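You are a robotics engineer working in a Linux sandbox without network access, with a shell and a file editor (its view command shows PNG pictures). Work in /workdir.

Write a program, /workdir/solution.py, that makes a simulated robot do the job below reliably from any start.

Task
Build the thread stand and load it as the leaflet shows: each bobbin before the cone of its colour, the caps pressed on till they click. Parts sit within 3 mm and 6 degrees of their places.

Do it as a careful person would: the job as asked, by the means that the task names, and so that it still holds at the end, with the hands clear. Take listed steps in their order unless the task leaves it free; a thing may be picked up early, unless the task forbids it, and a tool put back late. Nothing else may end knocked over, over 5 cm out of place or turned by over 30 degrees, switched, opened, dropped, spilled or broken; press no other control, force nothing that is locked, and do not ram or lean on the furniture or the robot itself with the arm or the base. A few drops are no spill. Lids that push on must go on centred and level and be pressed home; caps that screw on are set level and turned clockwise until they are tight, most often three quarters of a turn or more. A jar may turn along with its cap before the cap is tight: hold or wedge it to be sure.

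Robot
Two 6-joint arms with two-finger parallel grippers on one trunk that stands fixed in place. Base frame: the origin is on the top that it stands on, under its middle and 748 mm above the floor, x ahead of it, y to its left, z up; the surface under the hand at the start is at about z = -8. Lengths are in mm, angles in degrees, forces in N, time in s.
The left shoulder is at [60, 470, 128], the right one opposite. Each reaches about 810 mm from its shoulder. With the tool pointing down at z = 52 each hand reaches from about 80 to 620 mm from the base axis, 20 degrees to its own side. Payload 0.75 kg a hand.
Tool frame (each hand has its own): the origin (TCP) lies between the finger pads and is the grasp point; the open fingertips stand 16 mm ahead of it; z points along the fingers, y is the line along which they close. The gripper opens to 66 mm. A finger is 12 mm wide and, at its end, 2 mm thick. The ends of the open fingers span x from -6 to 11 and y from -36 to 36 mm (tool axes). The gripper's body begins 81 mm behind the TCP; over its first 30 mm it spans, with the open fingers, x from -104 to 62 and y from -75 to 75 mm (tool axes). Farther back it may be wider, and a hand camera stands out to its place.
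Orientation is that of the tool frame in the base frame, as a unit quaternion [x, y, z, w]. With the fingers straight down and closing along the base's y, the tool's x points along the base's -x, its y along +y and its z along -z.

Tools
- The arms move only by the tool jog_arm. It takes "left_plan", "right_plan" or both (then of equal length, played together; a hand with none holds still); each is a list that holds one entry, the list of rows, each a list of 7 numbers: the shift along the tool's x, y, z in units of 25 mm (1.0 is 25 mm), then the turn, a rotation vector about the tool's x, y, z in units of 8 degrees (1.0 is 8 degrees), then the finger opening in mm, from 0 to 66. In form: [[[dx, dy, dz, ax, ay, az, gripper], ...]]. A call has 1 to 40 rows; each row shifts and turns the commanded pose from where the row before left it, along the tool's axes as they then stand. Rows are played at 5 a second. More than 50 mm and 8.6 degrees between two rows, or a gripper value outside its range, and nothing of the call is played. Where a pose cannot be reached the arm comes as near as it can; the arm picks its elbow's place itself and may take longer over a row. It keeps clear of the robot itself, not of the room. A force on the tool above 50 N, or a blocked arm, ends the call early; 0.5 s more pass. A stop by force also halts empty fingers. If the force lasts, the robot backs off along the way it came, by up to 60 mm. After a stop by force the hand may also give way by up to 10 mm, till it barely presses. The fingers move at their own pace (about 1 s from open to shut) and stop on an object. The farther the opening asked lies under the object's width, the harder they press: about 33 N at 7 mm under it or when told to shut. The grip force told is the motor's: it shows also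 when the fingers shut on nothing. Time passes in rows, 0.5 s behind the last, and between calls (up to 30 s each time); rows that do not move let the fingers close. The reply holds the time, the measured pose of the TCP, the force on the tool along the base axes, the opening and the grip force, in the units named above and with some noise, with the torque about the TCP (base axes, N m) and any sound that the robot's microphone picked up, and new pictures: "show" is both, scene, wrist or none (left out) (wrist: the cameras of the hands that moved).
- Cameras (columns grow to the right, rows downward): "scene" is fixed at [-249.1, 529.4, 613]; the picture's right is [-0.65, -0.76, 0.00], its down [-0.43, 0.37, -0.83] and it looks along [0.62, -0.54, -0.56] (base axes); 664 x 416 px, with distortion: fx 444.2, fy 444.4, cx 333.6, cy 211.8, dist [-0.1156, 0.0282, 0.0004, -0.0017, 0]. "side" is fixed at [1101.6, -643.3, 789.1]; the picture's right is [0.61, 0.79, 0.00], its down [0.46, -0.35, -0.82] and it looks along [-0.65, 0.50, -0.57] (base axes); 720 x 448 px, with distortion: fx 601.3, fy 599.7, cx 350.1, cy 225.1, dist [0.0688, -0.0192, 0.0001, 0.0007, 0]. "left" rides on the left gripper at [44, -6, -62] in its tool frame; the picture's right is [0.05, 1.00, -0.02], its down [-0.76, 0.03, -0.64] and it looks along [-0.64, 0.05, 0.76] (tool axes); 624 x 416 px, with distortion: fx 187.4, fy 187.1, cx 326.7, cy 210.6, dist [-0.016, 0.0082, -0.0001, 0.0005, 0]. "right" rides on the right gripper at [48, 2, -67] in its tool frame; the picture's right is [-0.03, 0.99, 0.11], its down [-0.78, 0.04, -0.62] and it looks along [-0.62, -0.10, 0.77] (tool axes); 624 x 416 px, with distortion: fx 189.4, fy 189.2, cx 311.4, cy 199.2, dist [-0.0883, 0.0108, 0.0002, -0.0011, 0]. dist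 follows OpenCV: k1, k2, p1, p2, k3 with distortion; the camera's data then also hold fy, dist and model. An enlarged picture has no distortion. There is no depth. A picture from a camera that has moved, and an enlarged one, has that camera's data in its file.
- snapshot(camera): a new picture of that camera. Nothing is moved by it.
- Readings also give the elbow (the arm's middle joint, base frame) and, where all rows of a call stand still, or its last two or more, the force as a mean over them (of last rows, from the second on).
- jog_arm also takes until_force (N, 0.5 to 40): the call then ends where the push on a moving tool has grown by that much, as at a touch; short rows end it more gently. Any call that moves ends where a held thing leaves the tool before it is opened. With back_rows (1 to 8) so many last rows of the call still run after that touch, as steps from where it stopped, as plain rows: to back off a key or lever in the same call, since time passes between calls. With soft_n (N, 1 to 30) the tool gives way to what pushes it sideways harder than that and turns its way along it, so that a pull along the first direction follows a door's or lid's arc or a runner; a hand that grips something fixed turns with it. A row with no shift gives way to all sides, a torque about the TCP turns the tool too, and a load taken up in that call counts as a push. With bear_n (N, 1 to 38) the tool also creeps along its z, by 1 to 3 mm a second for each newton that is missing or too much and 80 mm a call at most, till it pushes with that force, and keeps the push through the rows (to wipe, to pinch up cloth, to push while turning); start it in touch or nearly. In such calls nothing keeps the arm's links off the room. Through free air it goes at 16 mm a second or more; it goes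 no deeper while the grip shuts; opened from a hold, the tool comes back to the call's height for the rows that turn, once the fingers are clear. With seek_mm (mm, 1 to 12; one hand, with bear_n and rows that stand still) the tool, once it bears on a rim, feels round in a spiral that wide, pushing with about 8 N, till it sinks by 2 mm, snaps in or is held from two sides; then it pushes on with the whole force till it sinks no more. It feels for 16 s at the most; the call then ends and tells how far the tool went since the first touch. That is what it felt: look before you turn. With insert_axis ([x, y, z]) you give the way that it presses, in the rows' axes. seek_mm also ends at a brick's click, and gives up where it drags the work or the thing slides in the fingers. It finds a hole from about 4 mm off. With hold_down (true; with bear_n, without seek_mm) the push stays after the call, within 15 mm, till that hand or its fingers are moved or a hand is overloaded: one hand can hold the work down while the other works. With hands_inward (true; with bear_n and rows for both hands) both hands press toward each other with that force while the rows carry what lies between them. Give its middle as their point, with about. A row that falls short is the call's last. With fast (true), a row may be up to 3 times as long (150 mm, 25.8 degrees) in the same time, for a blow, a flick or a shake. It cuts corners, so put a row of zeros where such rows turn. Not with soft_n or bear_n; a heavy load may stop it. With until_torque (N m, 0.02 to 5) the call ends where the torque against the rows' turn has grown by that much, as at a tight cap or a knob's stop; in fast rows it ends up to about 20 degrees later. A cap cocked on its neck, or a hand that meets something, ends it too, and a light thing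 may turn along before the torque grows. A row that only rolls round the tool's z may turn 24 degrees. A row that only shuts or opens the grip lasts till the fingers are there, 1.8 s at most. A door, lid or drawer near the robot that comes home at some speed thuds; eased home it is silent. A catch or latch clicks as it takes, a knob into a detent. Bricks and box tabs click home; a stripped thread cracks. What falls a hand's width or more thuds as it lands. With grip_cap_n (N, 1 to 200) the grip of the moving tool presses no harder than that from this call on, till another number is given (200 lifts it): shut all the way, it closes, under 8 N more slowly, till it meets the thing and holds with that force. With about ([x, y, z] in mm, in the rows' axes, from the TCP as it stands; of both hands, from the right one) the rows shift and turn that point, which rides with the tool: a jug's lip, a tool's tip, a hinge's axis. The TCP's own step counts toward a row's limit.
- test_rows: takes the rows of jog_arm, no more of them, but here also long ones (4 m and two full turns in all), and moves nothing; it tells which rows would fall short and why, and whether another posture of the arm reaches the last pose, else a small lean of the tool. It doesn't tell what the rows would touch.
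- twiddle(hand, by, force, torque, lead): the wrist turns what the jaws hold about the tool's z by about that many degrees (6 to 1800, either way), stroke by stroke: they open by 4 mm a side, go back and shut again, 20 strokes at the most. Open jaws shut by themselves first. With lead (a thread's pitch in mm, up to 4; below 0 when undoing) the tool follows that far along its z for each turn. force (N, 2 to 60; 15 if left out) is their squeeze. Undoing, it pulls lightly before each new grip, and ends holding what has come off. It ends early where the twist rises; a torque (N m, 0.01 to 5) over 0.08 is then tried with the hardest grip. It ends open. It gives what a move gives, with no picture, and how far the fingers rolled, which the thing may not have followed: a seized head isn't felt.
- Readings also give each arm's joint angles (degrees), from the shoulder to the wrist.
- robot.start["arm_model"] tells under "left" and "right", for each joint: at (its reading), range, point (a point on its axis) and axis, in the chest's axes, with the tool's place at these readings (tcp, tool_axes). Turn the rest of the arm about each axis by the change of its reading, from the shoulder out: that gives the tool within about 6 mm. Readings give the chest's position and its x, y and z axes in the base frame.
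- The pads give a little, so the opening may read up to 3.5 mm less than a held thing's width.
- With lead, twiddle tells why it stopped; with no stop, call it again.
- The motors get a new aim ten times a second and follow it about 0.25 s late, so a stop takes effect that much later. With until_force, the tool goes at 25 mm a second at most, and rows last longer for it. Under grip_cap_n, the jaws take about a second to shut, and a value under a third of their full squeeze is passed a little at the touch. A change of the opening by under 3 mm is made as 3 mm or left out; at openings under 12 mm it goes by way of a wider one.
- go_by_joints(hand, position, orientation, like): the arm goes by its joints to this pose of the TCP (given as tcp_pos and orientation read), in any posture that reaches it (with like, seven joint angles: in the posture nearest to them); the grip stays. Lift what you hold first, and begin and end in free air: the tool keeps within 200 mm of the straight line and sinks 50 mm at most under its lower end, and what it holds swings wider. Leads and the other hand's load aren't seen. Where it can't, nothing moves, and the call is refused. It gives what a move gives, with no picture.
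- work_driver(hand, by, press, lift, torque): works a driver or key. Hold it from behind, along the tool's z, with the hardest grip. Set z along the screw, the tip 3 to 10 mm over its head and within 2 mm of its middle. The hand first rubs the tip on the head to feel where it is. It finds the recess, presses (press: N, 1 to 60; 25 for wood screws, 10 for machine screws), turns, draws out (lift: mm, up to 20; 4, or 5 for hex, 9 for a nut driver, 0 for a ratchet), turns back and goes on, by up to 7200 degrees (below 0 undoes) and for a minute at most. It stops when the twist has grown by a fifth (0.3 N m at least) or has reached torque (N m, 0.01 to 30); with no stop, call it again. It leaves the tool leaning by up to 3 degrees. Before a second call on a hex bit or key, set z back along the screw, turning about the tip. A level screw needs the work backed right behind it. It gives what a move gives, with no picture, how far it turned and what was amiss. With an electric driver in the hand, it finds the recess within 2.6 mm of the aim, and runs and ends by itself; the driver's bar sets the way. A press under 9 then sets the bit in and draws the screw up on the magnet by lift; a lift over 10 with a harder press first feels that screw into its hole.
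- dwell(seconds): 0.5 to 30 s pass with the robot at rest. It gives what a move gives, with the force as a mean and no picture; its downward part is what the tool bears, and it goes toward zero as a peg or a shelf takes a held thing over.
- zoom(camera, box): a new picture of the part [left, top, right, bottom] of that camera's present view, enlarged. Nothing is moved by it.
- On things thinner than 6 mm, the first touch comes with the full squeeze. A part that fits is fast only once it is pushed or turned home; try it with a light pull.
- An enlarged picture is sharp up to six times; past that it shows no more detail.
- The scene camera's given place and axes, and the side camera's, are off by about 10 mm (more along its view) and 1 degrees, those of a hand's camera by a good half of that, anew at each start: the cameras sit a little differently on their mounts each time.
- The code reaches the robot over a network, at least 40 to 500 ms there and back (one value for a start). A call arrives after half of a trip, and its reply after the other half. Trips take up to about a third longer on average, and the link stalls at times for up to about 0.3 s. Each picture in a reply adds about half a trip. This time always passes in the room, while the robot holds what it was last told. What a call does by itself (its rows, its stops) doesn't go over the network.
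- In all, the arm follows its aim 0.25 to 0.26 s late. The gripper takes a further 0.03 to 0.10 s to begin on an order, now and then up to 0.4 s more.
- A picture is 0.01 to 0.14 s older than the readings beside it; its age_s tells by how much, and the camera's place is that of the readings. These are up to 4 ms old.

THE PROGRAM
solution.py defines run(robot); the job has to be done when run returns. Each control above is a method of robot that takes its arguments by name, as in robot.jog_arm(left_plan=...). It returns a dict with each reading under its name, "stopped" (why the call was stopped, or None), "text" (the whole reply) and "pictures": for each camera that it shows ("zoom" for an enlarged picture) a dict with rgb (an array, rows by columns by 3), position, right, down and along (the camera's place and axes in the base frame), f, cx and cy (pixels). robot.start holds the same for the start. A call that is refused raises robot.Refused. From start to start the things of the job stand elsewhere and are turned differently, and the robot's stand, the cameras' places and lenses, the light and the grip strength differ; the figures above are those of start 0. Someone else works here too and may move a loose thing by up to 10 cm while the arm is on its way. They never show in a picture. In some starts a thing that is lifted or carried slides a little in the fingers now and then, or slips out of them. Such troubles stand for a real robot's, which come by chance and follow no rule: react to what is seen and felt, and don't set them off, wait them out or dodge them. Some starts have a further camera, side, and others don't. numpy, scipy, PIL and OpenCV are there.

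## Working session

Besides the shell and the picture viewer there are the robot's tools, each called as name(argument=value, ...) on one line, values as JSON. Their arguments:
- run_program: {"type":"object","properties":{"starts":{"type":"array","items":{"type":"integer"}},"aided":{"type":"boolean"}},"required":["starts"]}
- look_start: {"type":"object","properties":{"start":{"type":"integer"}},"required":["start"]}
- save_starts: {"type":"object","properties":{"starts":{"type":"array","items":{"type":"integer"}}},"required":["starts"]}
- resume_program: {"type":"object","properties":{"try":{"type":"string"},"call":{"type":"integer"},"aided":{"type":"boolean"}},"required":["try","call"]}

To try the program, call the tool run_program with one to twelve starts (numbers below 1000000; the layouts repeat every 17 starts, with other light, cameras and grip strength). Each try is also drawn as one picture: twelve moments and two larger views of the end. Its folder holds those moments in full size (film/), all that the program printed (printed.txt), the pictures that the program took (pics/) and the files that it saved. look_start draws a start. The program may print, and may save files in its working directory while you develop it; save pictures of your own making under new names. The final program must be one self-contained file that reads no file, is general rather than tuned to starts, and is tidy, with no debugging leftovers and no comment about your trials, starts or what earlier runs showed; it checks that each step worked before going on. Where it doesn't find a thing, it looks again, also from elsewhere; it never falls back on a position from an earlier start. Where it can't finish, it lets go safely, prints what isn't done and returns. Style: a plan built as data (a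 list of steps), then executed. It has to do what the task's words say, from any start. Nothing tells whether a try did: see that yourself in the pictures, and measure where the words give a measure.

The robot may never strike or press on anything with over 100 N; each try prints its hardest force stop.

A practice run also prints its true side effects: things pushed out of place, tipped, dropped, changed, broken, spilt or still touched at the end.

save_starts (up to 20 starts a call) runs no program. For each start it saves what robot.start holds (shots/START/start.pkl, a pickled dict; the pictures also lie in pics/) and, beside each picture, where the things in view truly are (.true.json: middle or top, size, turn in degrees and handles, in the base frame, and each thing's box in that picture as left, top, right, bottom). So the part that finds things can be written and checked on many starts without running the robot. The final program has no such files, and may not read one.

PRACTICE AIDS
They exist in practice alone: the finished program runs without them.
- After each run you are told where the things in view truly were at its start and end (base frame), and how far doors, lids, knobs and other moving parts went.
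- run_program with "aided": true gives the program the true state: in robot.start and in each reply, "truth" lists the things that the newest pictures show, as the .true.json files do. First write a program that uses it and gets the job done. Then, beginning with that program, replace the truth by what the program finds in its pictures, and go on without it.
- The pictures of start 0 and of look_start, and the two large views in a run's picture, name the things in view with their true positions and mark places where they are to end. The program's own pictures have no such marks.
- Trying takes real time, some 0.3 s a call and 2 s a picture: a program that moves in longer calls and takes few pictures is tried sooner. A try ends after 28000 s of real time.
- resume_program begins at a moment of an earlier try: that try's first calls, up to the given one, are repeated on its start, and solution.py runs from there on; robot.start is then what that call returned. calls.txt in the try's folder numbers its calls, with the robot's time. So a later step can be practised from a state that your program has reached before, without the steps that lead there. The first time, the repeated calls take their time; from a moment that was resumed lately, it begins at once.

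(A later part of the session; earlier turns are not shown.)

```bash
cd /workdir && wc -l src/* dev/*.py && cat dev/build.sh
```

```text
    16 src/00_head.py
   262 src/10_geometry.py
   221 src/20_vision.py
   268 src/30_arm.py
   149 src/40_scene.py
    89 dev/ba0.py
    24 dev/ba1.py
    54 dev/ba2.py
    28 dev/cal.py
    23 dev/common.py
    15 dev/dims.py
    40 dev/dims2.py
    43 dev/e1.py
    30 dev/e2.py
     9 dev/ed.py
    65 dev/exp0.py
    25 dev/fing0.py
    16 dev/fing1.py
    12 dev/fr.py
    30 dev/log.py
    41 dev/lp.py
    20 dev/mont.py
   924 dev/sol.py
    11 dev/survey.py
     9 dev/t1.py
    34 dev/t2.py
    33 dev/t3.py
    11 dev/t4.py
  2502 total
#!/bin/bash
# build.sh [dev files...] -> solution.py ; always also dev/sol.py (library only)
cd /workdir
python3 - "$@" <<'PY'
import glob,sys
t='\n\n\n'.join(open(f).read().strip('\n') for f in sorted(glob.glob('src/*.py')))+'\n'
open('dev/sol.py','w').write(t)
if sys.argv[1:]!=['lib']: open('solution.py','w').write(t+''.join('\n\n'+open('dev/'+f).read() for f in sys.argv[1:]))
PY
```

```bash
cd /workdir && cat src/00_head.py src/10_geometry.py
```

```text
"""Builds the thread stand and loads it as its leaflet shows.

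The hand cameras are first calibrated on the stand and on the fingers. Each part is then found,
gripped, measured in the fingers, lined up with its seat by sight, seated and checked.
Lengths are in mm and angles in degrees; poses are 4 x 4 matrices.
"""
import itertools
from collections import namedtuple
from functools import cached_property

import cv2
import numpy as np
from numpy.linalg import inv, norm
from scipy.ndimage import gaussian_filter1d, maximum_filter
from scipy.spatial import ConvexHull
from scipy.spatial.transform import Rotation
# ------------------------------------------------------------------------------------- poses

UP = np.array([0.0, 0.0, 1.0])


def frame(rotation, position):
    pose = np.eye(4)
    pose[:3, :3] = rotation
    pose[:3, 3] = position
    return pose


def shift(x=0.0, y=0.0, z=0.0):
    return frame(np.eye(3), (x, y, z))


def turn(axis, degrees):
    i, j = {"x": (1, 2), "y": (2, 0), "z": (0, 1)}[axis]
    pose = np.eye(4)
    pose[i, i] = pose[j, j] = np.cos(np.radians(degrees))
    pose[j, i] = np.sin(np.radians(degrees))
    pose[i, j] = -pose[j, i]
    return pose


def nudge(step):
    """The pose for six numbers: a shift and a rotation vector."""
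    return frame(cv2.Rodrigues(np.radians(step[3:6]))[0], step[:3])


def offset(pose):
    """The six numbers for a pose; the inverse of nudge."""
    return np.r_[pose[:3, 3], Rotation.from_matrix(pose[:3, :3]).as_rotvec(degrees=True)]


def carry(pose, points):
    return np.asarray(points) @ pose[:3, :3].T + pose[:3, 3]


def unit(vectors):
    return vectors / (norm(vectors, axis=-1, keepdims=True) + 1e-9)


def angle(a, b):
    return np.degrees(np.arccos(np.clip(unit(a) @ unit(b), -1, 1)))


def bearing(vector):
    return np.degrees(np.arctan2(vector[1], vector[0]))


def lattice(xs, ys, zs):
    return np.stack(np.meshgrid(xs, ys, zs, indexing="ij"), -1).reshape(-1, 3).astype(float)


def spread(half, step):
    count = int(half / step + 1e-6)
    return step * np.arange(-count, count + 1)


# ------------------------------------------------------------------------------------ shapes

def line(start, end, count):
    """Samples of a straight edge, each a point and its tangent."""
    start, along = np.array(start, float), np.subtract(end, start)
    points = start + (np.arange(count)[:, None] + 0.5) / count * along
    return np.hstack([points, np.tile(unit(along), (count, 1))])


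def ring(radius, z, count, x=0.0, y=0.0):
    """Samples of a level circle."""
    a = 2 * np.pi * (np.arange(count) + 0.5) / count
    cos, sin, zero = np.cos(a), np.sin(a), np.zeros(count)
    return np.stack([x + radius * cos, y + radius * sin, z + zero, -sin, cos, zero], 1)


def rectangle(half_x, half_y, z, step, x=0.0, y=0.0):
    corners = [(x + i * half_x, y + j * half_y, z) for i, j in ((1, -1), (1, 1), (-1, 1), (-1, -1))]
    return np.vstack([line(a, b, max(5, int(norm(np.subtract(a, b)) / step)))
                      for a, b in zip(corners, corners[1:] + corners[:1])])


class Shape:
    """A body of convex pieces, known in a picture by its marks and, at its contour, by its rims."""

    lying = 90.0

    def __init__(self, pieces, marks=(), scale=1.0, rims=()):
        self.corners = scale * np.vstack(pieces)
        self.middle = (self.corners.min(0) + self.corners.max(0)) / 2
        self.radius = norm(self.corners - self.middle, axis=1).max()
        self.height = self.corners[:, 2].max()
        self.hulls = [np.unique(ConvexHull(scale * np.array(piece)).equations.round(5), axis=0)
                      for piece in pieces]
        self.marks, self.rims = (np.vstack([np.zeros((0, 6)), *edges]) * ([scale] * 3 + [1] * 3)
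                                 for edges in (marks, rims))

    @cached_property
    def inside(self):
        """Points that fill the body."""
        step = min(self.radius / 6, 7)
        points = self.middle + lattice(*(spread(half, step) for half in np.ptp(self.corners, axis=0) / 2))
        return points[self.clearance(points) < -0.5]

    @cached_property
    def points(self):
        """Points that stand for the body in checks of clearance."""
        return np.vstack([self.corners, self.inside])

    def clearance(self, points):
        """About how far each point is outside the body."""
        return np.min([(points @ hull[:, :3].T + hull[:, 3]).max(1) for hull in self.hulls], 0)

    def hides(self, points, eye, margin):
        """Which points the body, grown by margin, hides from the eye."""
        hidden = np.zeros(len(points), bool)
        for hull in self.hulls:
            near = points @ hull[:, :3].T + hull[:, 3] - margin
            slope = (eye - points) @ hull[:, :3].T + 1e-9
            crossing = -near / slope
            enters = np.where(slope < 0, crossing, 0).max(1)
            leaves = np.where(slope > 0, crossing, 1).min(1)
            hidden |= enters < leaves
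        return hidden

    def contour(self, eye):
        return self.rims

    def outline(self, eye):
        """The edge samples that show from the eye."""
        contour = self.contour(eye)
        beyond = contour[:, :3] + 5 * unit(contour[:, :3] - eye)
        return np.vstack([contour[~self.hides(beyond, eye, -0.05)],
                          self.marks[~self.hides(self.marks[:, :3], eye, -0.1)]])


class Lathe(Shape):
    """A turned body: convex sections, each a list of (radius, z), and circles marked on it."""

    def __init__(self, sections, marks=(), scale=1.0):
        pieces = [np.vstack([ring(r, z, 16)[:, :3] for r, z in section]) for section in sections]
        super().__init__(pieces, [ring(r, z, int(10 + 1.5 * r)) for r, z in marks], scale)
        self.sections = [scale * np.array(section, float) for section in sections]
        self.rims = np.vstack([ring(r, z, int(14 + 2 * r)) for r, z in np.vstack(self.sections)])

    def contour(self, eye):
        samples = [self.rims]
        reach, facing = np.hypot(eye[0], eye[1]) + 1e-6, np.arctan2(eye[1], eye[0])
        for section in self.sections:
            for (r0, z0), (r1, z1) in zip(section, section[1:]):
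                cosine = (r0 + (r1 - r0) * (eye[2] - z0) / (z1 - z0)) / reach
                if z1 - z0 < 2 or abs(cosine) >= 1:
                    continue
                count = 1 + int(0.45 * (z1 - z0) * reach / norm(eye - z0 * UP))
                for a in (facing - np.arccos(cosine), facing + np.arccos(cosine)):
                    out = np.array([np.cos(a), np.sin(a), 0])
                    samples.append(line(r0 * out + z0 * UP, r1 * out + z1 * UP, count))
        return np.vstack(samples)

    @cached_property
    def lying(self):
        """How far the axis leans when the body lies on its side."""
        profile = np.vstack(self.sections)
        hull = profile[ConvexHull(profile).vertices]
        outward, upward = max(np.roll(hull, -1, axis=0) - hull, key=lambda side: side[1])
        return 90 - np.degrees(np.arctan2(outward, upward))


class Body(namedtuple("Body", "shape pose")):
    """A shape at a pose."""

    @property
    def middle(self):
        return carry(self.pose, self.shape.middle)

    @property
    def corners(self):
        return carry(self.pose, self.shape.corners)

    def clearance(self, points):
        return self.shape.clearance((points - self.pose[:3, 3]) @ self.pose[:3, :3])


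PITCH = np.array([105.0, 35.0, -35.0, -105.0])      # the stand's four stations, left to right
HOLE_X, PEG_X, SOCKET_X = 6.0, -46.0, 52.0
PLATE, SOCKET = 22.0, 66.0


def kit(scale):
    """The kit's shapes. The stand's origin is the middle of its top, a part's that of its foot."""
    stand_pieces = [lattice((-66, 66), (-145, 145), (-PLATE, 0)),
                    lattice((SOCKET_X - 9.8, SOCKET_X + 9.8), (-9.8, 9.8), (0, SOCKET))]
    stand_edges = [rectangle(66, 145, 0, 6), ring(7.0, SOCKET, 16, SOCKET_X),
                   *(ring(5.4, 0, 14, HOLE_X, y) for y in PITCH)]
    bar_edges = [rectangle(9, 120, 14, 8), ring(4.4, 14, 20),
                 *(ring(2.5, 14, 8, 0, y) for y in PITCH)]
    return {
        "stand": Shape(stand_pieces, stand_edges, scale),
        "bar": Shape([lattice((-9, 9), (-120, 120), (0, 14))], bar_edges, scale,
                     [rectangle(9, 120, 0, 8)]),
        "peg": Lathe([[(2.75, 0), (2.75, 12.8), (1.55, 14)]], [(2.75, 12.8)], scale),
        "bobbin": Lathe([[(10.25, 0), (10.25, 0.8)], [(9.5, 0.8), (9.5, 10.9)],
                         [(10.25, 10.9), (10.25, 11.7)]], [(3.3, 0), (3.3, 11.7)], scale),
        "pin": Lathe([[(3.8, 0), (5, 1.2), (5, 14)], [(16, 14.2), (16, 17.4), (15.4, 18)],
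                      [(6, 18), (6, 96.2), (4.2, 98)]], [], scale),
        "cone": Lathe([[(21, 0), (21, 2.8)], [(20, 2.8), (16.8, 60)],
                       [(11.2, 60), (11.2, 65.3), (10.5, 66)]],
                      [(7.2, 0), (7.2, 66), (11.25, 60.05)], scale),
        "cap": Lathe([[(12.5, 0), (13, 0.5), (13, 17), (11, 19)]], [(6.4, 0), (11, 19)], scale),
        "mast": Lathe([[(5.8, 0), (7, 1.2), (7, 20)], [(9, 20), (9, 23.3), (8.3, 24)],
                       [(7, 24), (7, 84)], [(9, 84), (9, 88)],
                       [(4, 88), (4, 100.8), (2.8, 102)]], [], scale),
    }


TABLE_Z, BLOCK_Z = -28.0, -6.0
DRAWING = turn("y", 28) @ shift(0, -97, 45.5) @ turn("y", -90) @ np.diag([0.52, 0.52, 0.52, 1])


def furnishings(scale):
    """The shapes around the stand, in its frame; the leaflet's origin is its front edge's middle."""
    rims = [lattice(xs, ys, (TABLE_Z, -16.5)) for xs, ys in (
        ((-171, -165), (-380, 380)), ((123, 129), (-380, 380)),
        ((-171, 129), (-380, -374)), ((-171, 129), (374, 380)))]
    block = lattice((-12, 104), (190, 366), (-PLATE, BLOCK_Z))
    drawn = np.vstack([rectangle(66, 145, 0, 16), rectangle(9, 120, 0, 24, SOCKET_X),
                       *(ring(21, 0, 12, HOLE_X, y) for y in PITCH),
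                       *(ring(10.25, 0, 10, PEG_X, y) for y in PITCH)])
    drawn = np.hstack([carry(DRAWING, drawn[:, :3]), unit(drawn[:, 3:] @ DRAWING[:3, :3].T)])
    easel = np.vstack([lattice((0, 195), (-212, 212), [0]), lattice([145], (-212, 212), [272])])
    return {
        "table": Shape([lattice((-500, 450), (-700, 700), (-60, TABLE_Z))], [], scale),
        "tray": Shape([lattice((-171, 129), (-380, 380), (TABLE_Z, -PLATE))], [], scale),
        "rim": Shape(rims, [], scale),
        "block": Shape([block], [], scale),
        "landmarks": Shape([*rims, block], [rectangle(58, 88, BLOCK_Z, 8, 46, 278)], scale,
                           [rectangle(150 - k, 380 - k, -16.5, 9, -21) for k in (0, 6)]),
        "leaflet": Shape([easel + [0.3, 0, 0]], [drawn], scale),
    }


# A finger's corners in the tool's frame; y counts outward from half the opening.
FINGER = {
    "tip_near": (8.44, 0.18, 15.84), "tip_far": (-1.44, 0.13, 16.16), "tip_out": (8.65, 1.37, 15.87),
    "knee_in": (18.0, 6.5, -36.7), "knee_out": (19.25, 23.04, -36.36),
    "root_far": (-26.4, 7.54, -50.78), "root_out": (-26.4, 26.0, -55.0),
    "window_tip": (2.39, 1.64, -2.34), "window_far": (-17.5, 7.35, -55.39),
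    "window_near": (10.0, 6.37, -43.18),
}
FINGER_EDGES = [("tip_near", "tip_far", 10), ("tip_out", "knee_out", 14),
                ("tip_far", "root_far", 14), ("window_tip", "window_far", 10),
                ("window_tip", "window_near", 10)]


def fingers(opening):
    pieces, edges = [], []
    for side in (-1, 1):
        at = {name: (x, side * (y + opening / 2), z) for name, (x, y, z) in FINGER.items()}
        pieces.append(list(at.values()))
        pieces.append(lattice((-27, 25), side * (opening / 2 + np.array([7, 27])), (-64, -40)))
        edges += [line(at[a], at[b], count) for a, b, count in FINGER_EDGES]
    return Shape(pieces, edges)
```

```bash
cd /workdir && cat src/20_vision.py
```

```text
# ------------------------------------------------------------------------------------ vision

BLOOM = 1.4     # how far blur moves an edge toward its dark side, by its contrast


class Picture:
    """A camera's picture with its lens and the pose from which it is believed to be taken."""

    def __init__(self, data):
        self.lens = np.array([[data["f"], 0, data["cx"]],
                              [0, data.get("fy", data["f"]), data["cy"]], [0, 0, 1.0]])
        self.rgb = np.array(data["rgb"], np.float32)
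        if data.get("dist") is not None:
            self.rgb = cv2.undistort(self.rgb, self.lens, np.array(data["dist"], float))
        self.size = np.array(self.rgb.shape[1::-1])
        self.pose = frame(np.transpose([data["right"], data["down"], data["along"]]),
                          data["position"])
        self.joints = None
        self.fingers = None     # as a body in the camera's frame
        self.widened = {}

    @property
    def eye(self):
        return self.pose[:3, 3]

    def project(self, points):
        local = (np.asarray(points) - self.eye) @ (self.pose[:3, :3] @ self.lens.T)
        depth = local[..., 2:]
        return np.where(depth > 5, local[..., :2] / np.maximum(depth, 5), -1e4)

    def per_mm(self, points):
        """Pixels to the millimetre at these points."""
        return self.lens[0, 0] / np.maximum((points - self.eye) @ self.pose[:3, 2], 5)

    def rays(self, pixels):
        return np.c_[pixels, np.ones(len(pixels))] @ (self.pose[:3, :3] @ inv(self.lens)).T

    def shows(self, points, blockers=()):
        """Which points lie in the picture with no finger or other blocker in front of them."""
        pixels = self.project(points)
        shown = ((pixels > 3) & (pixels < self.size - 4)).all(-1)
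        if self.fingers:
            blockers = [*blockers, (self.fingers.shape, self.pose @ self.fingers.pose)]
        return shown & ~self.blocked(points, blockers)

    def blocked(self, points, blockers):
        hidden, sights = np.zeros(len(points), bool), unit(points - self.eye)
        for shape, pose in blockers:
            towards = carry(pose, shape.middle) - self.eye
            near = towards @ towards - (sights @ towards) ** 2 < shape.radius ** 2
            if near.any():
                back = inv(pose)
                margin = 0.5 if shape.radius < 90 else -1.5     # a base does not hide what is on it
                hidden[near] |= shape.hides(carry(back, points[near]), carry(back, self.eye), margin)
        return hidden

    def colours(self, pixels):
        flat = np.float32(pixels).reshape(-1, pixels.shape[-2], 2)
        found = cv2.remap(self.rgb, flat, None, cv2.INTER_LINEAR, borderMode=cv2.BORDER_REPLICATE)
        return found.reshape(*pixels.shape[:-1], 3)

    def outline(self, body, blockers=()):
        """The points of a body's outline that show, their pixels and the normals there."""
        samples = body.shape.outline(carry(inv(body.pose), self.eye))
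        samples = samples[self.shows(carry(body.pose, samples[:, :3]), blockers)]
        points = carry(body.pose, samples[:, :3])
        pixels = self.project(points)
        along = unit(self.project(carry(body.pose, samples[:, :3] + 0.1 * samples[:, 3:])) - pixels)
        return points, pixels, along[:, ::-1] * [1, -1]

    def edges_across(self, pixels, normals, reach):
        """The offsets and strengths (0 to 1) of the edges met along each normal."""
        steps = spread(reach + 2, 0.5)
        rays = pixels[:, None] + steps[:, None] * normals[:, None]
        aside = 1.5 * (normals[:, ::-1] * [1, -1])[:, None]
        left, middle, right = (self.colours(rays + k * aside) for k in (-1, 0, 1))
        level, slope = (gaussian_filter1d(left + middle + right, 1.8, axis=1, order=k) for k in (0, 1))
        across = norm(slope, axis=2) / 2.6
        lengthwise = norm(gaussian_filter1d(right - left, 1.8, axis=1), axis=2)[:, 1:-1] / 5.2
        before, here, after = across[:, :-2], across[:, 1:-1], across[:, 2:]
        peak = (here > before) & (here >= after) & (here > self.grain) & (here > 1.5 * lengthwise)
        fine = 0.25 * (before - after) / np.minimum(before - 2 * here + after, -1e-6)
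        fine += BLOOM * (slope.sum(2) / (level.sum(2) + 20))[:, 1:-1]
        return steps[1:-1] + peak * fine, peak * here / (here + 3 * self.grain)

    @cached_property
    def gradients(self):
        smooth = cv2.GaussianBlur(self.rgb, (0, 0), 0.7)
        return [cv2.Sobel(smooth, -1, dx, 1 - dx, scale=1 / 8) for dx in (1, 0)]

    @cached_property
    def grain(self):
        """The slope of brightness that noise alone reaches."""
        across, down = self.gradients
        return 0.4 + 1.5 * np.sqrt(np.percentile((across ** 2 + down ** 2).mean(2)[::3, ::3], 30))

    @cached_property
    def strokes(self):
        """Eight maps of the thinned edges' strength, one for each direction of the normal."""
        across, down = self.gradients
        double = ((across + 1j * down) ** 2).mean(2)
        slope, normal = np.sqrt(abs(double)), np.angle(double) / 2
        rows, columns = np.indices(slope.shape, np.float32)
        for sign in (-1, 1):
            beside = cv2.remap(np.sqrt(abs(double)), columns + sign * np.cos(normal),
                               rows + sign * np.sin(normal), cv2.INTER_LINEAR)
            slope = slope * (slope >= beside)
        strength = slope ** 2 / (slope ** 2 + (1.6 * self.grain) ** 2)
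        return [np.float32(strength * np.clip(2.6 * np.cos(2 * normal - k * np.pi / 4) - 1.4, 0, 1))
                for k in range(8)]

    def edge_maps(self, slack):
        """The strokes, widened by slack (pixels); not a number where nothing can be seen."""
        radius = max(1, int(round(slack)))
        if radius not in self.widened:
            disc = cv2.getStructuringElement(cv2.MORPH_ELLIPSE, (2 * radius + 1,) * 2)
            maps = np.array([cv2.GaussianBlur(cv2.dilate(stroke, disc), (0, 0), 0.5 * radius)
                             for stroke in self.strokes])
            maps[:, ~self.unhidden] = np.nan
            self.widened[radius] = np.float16(maps)
        return self.widened[radius]

    @cached_property
    def unhidden(self):
        width, height = self.size
        rows, columns = np.linspace(0, height - 1, 70), np.linspace(0, width - 1, 104)
        shown = self.shows(self.eye + 300 * self.rays(lattice(rows, columns, [0])[:, 1::-1]))
        return cv2.resize(np.float32(shown).reshape(70, 104), (width, height)) > 0.9


def scan(pictures, body, moves, slack, blockers=()):
    """How much of a body's outline lies within slack (mm) of edges, for each of many shifts."""
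    hits, seen = np.zeros(len(moves)), np.zeros(len(moves))
    for picture in pictures:
        samples = body.shape.outline(carry(inv(body.pose), picture.eye))
        samples = samples[~picture.blocked(carry(body.pose, samples[:, :3]), blockers)]
        samples = samples[::1 + len(samples) // 75]
        if len(samples) < 8:
            continue
        points = carry(body.pose, samples[:, :3])
        along = picture.project(points + 0.1 * samples[:, 3:] @ body.pose[:3, :3].T) \
            - picture.project(points)
        direction = np.round(np.arctan2(along[:, 1], along[:, 0]) * 8 / np.pi + 4).astype(int) % 8
        maps = picture.edge_maps(min(slack * picture.per_mm(points).min(), 12))
        to_picture = picture.pose[:3, :3] @ picture.lens.T
        u, v, depth = (np.float32((points - picture.eye) @ axis) + np.float32(moves @ axis)[:, None]
                       for axis in to_picture.T)
        column, row = (np.clip(w / np.maximum(depth, 1) + 0.5, 0, size - 1).astype(np.int32)
                       for w, size in zip((u, v), picture.size))
        found = np.float32(maps[direction, row, column])
        hits += np.nansum(found, 1) / len(points)
        seen += np.isfinite(found).mean(1)
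    return hits / (seen + 0.5)


Match = namedtuple("Match", "pose step covariance support count")


def fit(picture, body, pivot, covariance, reach, blockers=(), start=None):
    """Moves a body till its outline lies on the picture's edges.

    The body shifts and turns in the pivot's frame, as far as the covariance lets it. Edges are
    first sought within reach (mm). The match's support is the share of the outline that found one.
    """
    prior, relative = inv(covariance), inv(pivot) @ body.pose
    step = np.zeros(6) if start is None else offset(inv(pivot) @ start @ inv(relative))
    information, support = prior, np.zeros(1)
    for width in np.geomspace(reach, 0.5, 4):
        at = pivot @ nudge(step)
        points, pixels, normals = picture.outline(Body(body.shape, at @ relative), blockers)
        if len(points) < 8:
            return Match(body.pose, np.zeros(6), covariance, 0.0, 0)
        window = np.hypot(width * picture.per_mm(points), 1.5)
        offsets, strengths = picture.edges_across(pixels, normals, min(1.3 * window.max(), 50))
        local, rows = carry(inv(at), points), np.arange(len(points))
        slopes = np.stack([((picture.project(carry(pivot @ nudge(step + tiny), local)) - pixels)
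                            * normals).sum(1) * 100 for tiny in 0.01 * np.eye(6)], 1)
        slopes[np.abs(slopes).max(1) > 1e3] = 0
        change = np.zeros(6)
        for narrowing in (0.7, 0.6, 0.5, 0.4):
            sigma = narrowing * window
            misses = offsets - (slopes @ change)[:, None]
            votes = strengths * np.exp(-0.5 * (misses / sigma[:, None]) ** 2)
            best = votes.argmax(1)
            support = votes[rows, best]
            weighted = slopes.T * support / sigma ** 2
            information = weighted @ slopes + prior
            change = np.linalg.solve(information, weighted @ offsets[rows, best] - prior @ step)
        step = step + change
    return Match(pivot @ nudge(step) @ relative, step, inv(information),
                 np.minimum(support / 0.35, 1).mean(), len(support))


def leeway(*sigmas):
    """The covariance for how far each of a pose's six numbers may be off."""
    return np.diag(np.square(sigmas, dtype=float))


def plate_guesses(picture, guess):
    """Poses at which a pale plate with a row of four holes shows near the guess, best first."""
    stand = kit(1.0)["stand"]
    xs, ys = spread(230, 2.5), spread(330, 2.5)
    ground = lattice(xs, ys, [0])
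    places = carry(guess, ground)
    pale = picture.colours(picture.project(places).reshape(len(xs), len(ys), 2)).min(2)
    shown = picture.shows(places).reshape(pale.shape)
    level = np.percentile(pale[shown], [35, 95]).mean()
    pale = np.float32(np.tanh((pale - level) / 25) * shown)
    us, vs = spread(100, 2.5), spread(175, 2.5)
    found = []
    for size, yaw in itertools.product(np.arange(0.82, 1.15, 0.03), spread(24, 2)):
        x, y, _ = carry(turn("z", -yaw), lattice(us, vs, [0]) / size).T
        outside = np.maximum(abs(x) - stand.corners[:, 0].max(), abs(y) - stand.corners[:, 1].max())
        hole = np.hypot(x - HOLE_X, np.abs(y[:, None] - PITCH).min(1))
        pattern = np.select([hole < 6, hole < 10, abs(outside) < 10], [-5, 3, -np.sign(outside)])
        scores = cv2.matchTemplate(pale, np.float32(pattern).reshape(len(us), -1), cv2.TM_CCORR)
        i, j = np.unravel_index(scores.argmax(), scores.shape)
        pose = guess @ shift(xs[i] - us[0], ys[j] - vs[0]) @ turn("z", yaw)
        pose[:3, 3] = picture.eye + (pose[:3, 3] - picture.eye) / size
        found.append((scores[i, j] / size, pose))
    return [pose for _, pose in sorted(found, key=lambda entry: -entry[0])[:6]]
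```

```bash
cd /workdir && cat src/30_arm.py
```

```text
# ------------------------------------------------------------------------------- calibration

class Trouble(Exception):
    """A step did not work out; the job may try it again."""


class Calibration:
    """A Kalman filter over the places of stand and tray, their size, and both arms' errors."""

    WORK = [60, 80, 15, 10, 0.05,                   # the stand's x, y, z, yaw and size
            60, 80, 10]                             # the tray's x, y and yaw
    ARM = [1.2, 1.2, 1.2, 3, 2, 3,                  # joint offsets
           3, 3, 3, 0.5, 0.5, 0.01,                 # the arm's foot
           3.5, 3.5, 6, 0.4, 0.4, 0.4,              # the camera's mount
           0.5, 0.3]                                # sag of shoulder and wrist

    def __init__(self):
        self.state = np.r_[330, 0, 20, 0, 1, 330, 0, 0, np.zeros(2 * len(self.ARM))]
        self.scale = 1.0        # that of the shapes in use
        self.forget()

    def forget(self):
        self.covariance = leeway(*self.WORK, *self.ARM, *self.ARM)

    def errors(self, index, state=None):
        return (self.state if state is None else state)[len(self.WORK):].reshape(2, -1)[index]

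    def stand(self, state=None):
        x, y, z, yaw = (self.state if state is None else state)[:4]
        return shift(x, y, z) @ turn("z", yaw)

    def tray(self, state=None):
        x, y, z, yaw = (self.state if state is None else state)[[5, 6, 2, 7]]
        return shift(x, y, z) @ turn("z", yaw)

    def centre_tray(self):
        self.state[5:8] = self.state[[0, 1, 3]]

    def fix_scale(self):
        column = self.covariance[:, 4]
        self.covariance = self.covariance - np.outer(column, column) / column[4]
        self.scale = self.state[4]

    def loosen_stand(self, distance):
        """Allows for the stand having been pushed by about this much."""
        self.covariance[[0, 1, 3], [0, 1, 3]] += np.square([distance, distance, 0.4 * distance])

    def observe(self, picture, shape, seen_at, noise, reach, need, blockers=(), start=None):
        """Fits a shape that seen_at(state) places in the camera's frame, and learns from it.

        Gives its pose in the camera's frame, or None if less than need of its outline is found.
        """
        expected = seen_at(self.state)
        slopes = np.transpose([offset(seen_at(self.state + tiny) @ inv(expected)) * 1e3
                               for tiny in 1e-3 * np.eye(len(self.state))])
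        doubt = slopes @ self.covariance @ slopes.T + noise
        match = fit(picture, Body(shape, picture.pose @ expected), picture.pose, doubt, reach,
                    blockers, None if start is None else picture.pose @ start)
        if match.support < need or match.count < 20:
            return None
        gain = self.covariance @ slopes.T @ inv(doubt)
        self.state = self.state + gain @ match.step
        self.covariance = self.covariance - gain @ (doubt - match.covariance) @ gain.T
        self.covariance = (self.covariance + self.covariance.T) / 2
        return inv(picture.pose) @ match.pose


# -------------------------------------------------------------------------------------- arms

class Arm:
    """One arm: its kinematics, its motion and its hand camera.

    Joint angles here are waist, shoulder, elbow, forearm roll, wrist pitch and wrist roll, zero
    with the arm straight up, as the motors read them. Tool poses are the calibrated, true ones.
    """

    def __init__(self, robot, name, calibration):
        self.robot, self.name, self.calibration = robot, name, calibration
        self.index, self.side = (0, 1) if name == "left" else (1, -1)
        start = robot.start
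        model = start["arm_model"][name]
        chest = frame(np.transpose(start["chest axes"]), start["chest position"])
        self.shoulder, elbow, wrist = carry(chest, np.array(model["point"])[[1, 3, 5]])
        tool = frame(chest[:3, :3] @ np.transpose(model["tool_axes"]), start[name + "_tcp_pos"])
        tool = nudge(offset(tool))
        self.links = norm(np.diff([self.shoulder, elbow, wrist, tool[:3, 3]], axis=0), axis=1)
        self.joints = self.inverse(tool)
        self.limits = np.delete(model["range"], 2, 0) + [6.0, -6.0]
        self.limits[1:3] += (self.joints[1:3] - np.take(model["at"], [1, 3]))[:, None]
        self.limits[2, 0], self.limits[4, 0] = 12, 8      # clear of a straight elbow and wrist
        self.full_view = Picture(start["pictures"][name])
        self.mount = nudge(offset(inv(tool) @ self.full_view.pose))
        self.aim = tool
        self.order = self.opening = start[name + "_width"]
        self.force = np.zeros(3)
        self.report = ""
        # Friction makes each joint trail: its aim leads by an amount learnt for either direction.
        self.rising = np.ones(6, int)
        self.lead = np.array([[-0.15, -0.9, -0.3, -0.5, -0.4, -0.4], [0.15, 0.3, 0.3, 0.2, 0.2, 0.4]])

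    # Kinematics as read.

    def chain(self, joints):
        """The poses of elbow, wrist and tool."""
        elbow = shift(*self.shoulder) @ turn("z", joints[0]) @ turn("y", joints[1]) \
            @ shift(z=self.links[0])
        wrist = elbow @ turn("y", joints[2]) @ shift(z=self.links[1]) @ turn("z", joints[3])
        return elbow, wrist, wrist @ turn("y", joints[4]) @ turn("z", joints[5]) @ shift(z=self.links[2])

    def inverse(self, tool):
        upper, fore, hand = self.links
        wrist = tool[:3, 3] - hand * tool[:3, 2] - self.shoulder
        elbow = np.arccos(np.clip((wrist @ wrist - upper ** 2 - fore ** 2) / (2 * upper * fore), -1, 1))
        shoulder = np.arctan2(np.hypot(*wrist[:2]), wrist[2]) \
            - np.arctan2(fore * np.sin(elbow), upper + fore * np.cos(elbow))
        waist = bearing(wrist)
        rest = (turn("z", waist) @ turn("y", np.degrees(shoulder + elbow))).T @ tool
        return np.r_[waist, np.degrees([shoulder, elbow, np.arctan2(rest[1, 2], rest[0, 2]),
                                        np.arctan2(np.hypot(*rest[:2, 2]), rest[2, 2]),
                                        np.arctan2(rest[2, 1], -rest[2, 0])])]

    # Kinematics as calibrated.

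    def foot(self, errors):
        return shift(*self.shoulder) @ nudge(errors[6:12]) @ shift(*-self.shoulder)

    @staticmethod
    def bend(joints, errors):
        upper, fore, hand = np.sin(np.radians(np.cumsum(joints[[1, 2, 4]])))
        return errors[:6] + [0, errors[18] * (upper + fore - 1.5), 0, 0, errors[19] * hand, 0]

    def tool(self, joints=None, state=None):
        joints = self.joints if joints is None else joints
        errors = self.calibration.errors(self.index, state)
        return self.foot(errors) @ self.chain(joints + self.bend(joints, errors))[2]

    def lens_pose(self, state=None):
        """The camera in the tool's frame."""
        return self.mount @ nudge(self.calibration.errors(self.index, state)[12:18])

    def camera(self, joints=None, state=None):
        return self.tool(joints, state) @ self.lens_pose(state)

    def posture(self, tool):
        """The joint angles that put the tool there, or None if it is out of reach."""
        errors = self.calibration.errors(self.index)
        joints = self.inverse(inv(self.foot(errors)) @ tool)
        joints -= self.bend(joints - errors[:6], errors)
        within = (joints > self.limits[:, 0]) & (joints < self.limits[:, 1])
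        return joints if within.all() else None

    # Motion.

    def play(self, aims, **options):
        """Sends the commanded pose through these poses. Gives why it was stopped, or None."""
        for first in range(0, len(aims), 40):
            poses = [self.aim, *aims[first:first + 40]]
            rows = [[*(offset(inv(a) @ b) / [25, 25, 25, 8, 8, 8]).tolist(), float(self.order)]
                    for a, b in zip(poses, poses[1:])]
            reply = self.robot.jog_arm(**{self.name + "_plan": [rows]}, **options)
            read = frame(Rotation.from_quat(reply[self.name + "_orientation"]).as_matrix(),
                         reply[self.name + "_tcp_pos"])
            self.joints, self.aim = self.inverse(read), poses[-1]
            self.opening = reply[self.name + "_width"]
            self.force = np.array(reply[self.name + "_contact_force"])
            self.report = reply["text"]
            if reply["stopped"]:
                self.aim = read
                return reply["stopped"]
        return None

    def follow(self, postures, free=True, pace=30.0, **options):
        """Moves through the postures, easing in and out; in free air it learns the joints' lead."""
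        aims, last = [self.inverse(self.aim)], self.joints
        for joints in postures:
            moving = abs(joints - last) > 0.04
            self.rising = np.where(moving, joints > last, self.rising)
            last = np.where(moving, joints, last)
            aims.append(joints + self.lead[self.rising, range(6)])
        poses = [self.chain(joints)[2] for joints in aims]
        lengths = [max(norm(a[:3, 3] - b[:3, 3]) / pace, np.abs(p - q).sum() / 8, 0.05)
                   for a, b, p, q in zip(poses, poses[1:], aims, aims[1:])]
        marks = np.r_[0, np.cumsum(lengths)]
        count = int(marks[-1] + min(marks[-1], 2) + 2)
        speeds = np.minimum(np.minimum(np.arange(count) + 0.7, np.arange(count)[::-1] + 0.5), 2.2)
        times = marks[-1] * np.cumsum(speeds) / speeds.sum()
        rows = np.transpose([np.interp(times, marks, column) for column in np.transpose(aims)])
        stopped = self.play([self.chain(joints)[2] for joints in rows] + poses[-1:], **options)
        if free and not stopped:
            self.lead[self.rising, range(6)] += 0.6 * np.clip(postures[-1] - self.joints, -1, 1)
            self.lead = np.sort(np.clip(self.lead, -3, 3), axis=0)
        return stopped

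    def glide(self, goal, start=None, **options):
        """Moves the tool along a straight line."""
        start = self.tool() if start is None else start
        step = offset(inv(start) @ goal)
        count = 2 + int(norm(step[:3]) / 5 + norm(step[3:]) / 3)
        postures = [self.posture(start @ nudge(t * step)) for t in np.arange(1, count + 1) / count]
        if postures[-1] is None:
            raise Trouble("the place is out of reach")
        return self.follow([joints for joints in postures if joints is not None], **options)

    def settle(self, goal, point, tolerance, rounds=8):
        """Corrects until a point of the tool is within tolerance of its place, seen from above."""
        for _ in range(rounds):
            miss = carry(goal, point) - carry(self.tool(), point)
            if norm(miss[:2]) < tolerance and abs(miss[2]) < 1 + tolerance:
                break
            self.glide(goal)

    def grip(self, opening, **options):
        self.order = float(np.clip(opening, 0, 66))
        self.play([self.aim] * 3, **options)

    # Sight.

    def look(self, points=None):
        """Takes a picture, enlarged to what holds the given points."""
        view = self.full_view
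        view.pose = self.camera()
        low, high = np.zeros(2), view.size
        if points is not None:
            pixels = np.clip(view.project(points), 0, view.size)
            span = np.clip((np.ptp(pixels, axis=0) / view.size).max(), 0.25, 1) * view.size
            low = np.clip((pixels.min(0) + pixels.max(0) - span) / 2, 0, view.size - span)
            high = low + span
        reply = self.robot.zoom(camera=self.name, box=[int(v) for v in (*low, *high)])
        picture = Picture(reply["pictures"]["zoom"])
        picture.joints = self.inverse(picture.pose @ inv(self.mount))
        picture.fingers = Body(fingers(self.opening), None)
        return self.register(picture)

    def register(self, picture):
        """Gives one of this hand's pictures its pose by the present calibration."""
        picture.pose = self.camera(picture.joints)
        picture.fingers = Body(picture.fingers.shape, inv(self.lens_pose()))
        return picture

    def observe_fingers(self, picture):
        """Learns the camera's mount from where the fingers show."""
        shape, picture.fingers = picture.fingers.shape, None
        guess = picture.pose @ inv(self.mount)
        moves = lattice(spread(13, 1), spread(13, 1), spread(22, 2))
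        scores = scan([picture], Body(shape, guess), moves @ picture.pose[:3, :3].T, 1.5)
        seen = self.calibration.observe(
            picture, shape, lambda state: inv(self.lens_pose(state)),
            leeway(0.2, 0.2, 0.2, 0.15, 0.15, 0.15), 2, 0.75,
            start=shift(*moves[scores.argmax()]) @ inv(self.mount))
        picture.fingers = Body(shape, None)
        picture.widened.clear()
        del picture.unhidden
        self.register(picture)
        return seen is not None

    def observe(self, picture, shape, place, reach, need, blockers=(), start=None):
        """Learns from where a shape at place(state) shows. Gives its pose in the camera's frame."""
        calibration = self.calibration

        def seen_at(state):
            pose = inv(self.camera(picture.joints, state)) @ place(state)
            pose[:3, 3] *= calibration.scale / state[4]
            return pose

        seen = calibration.observe(self.register(picture), shape, seen_at,
                                   leeway(0.5, 0.5, 0.5, 0.12, 0.12, 0.12), reach, need, blockers, start)
        self.register(picture)
        return seen
```

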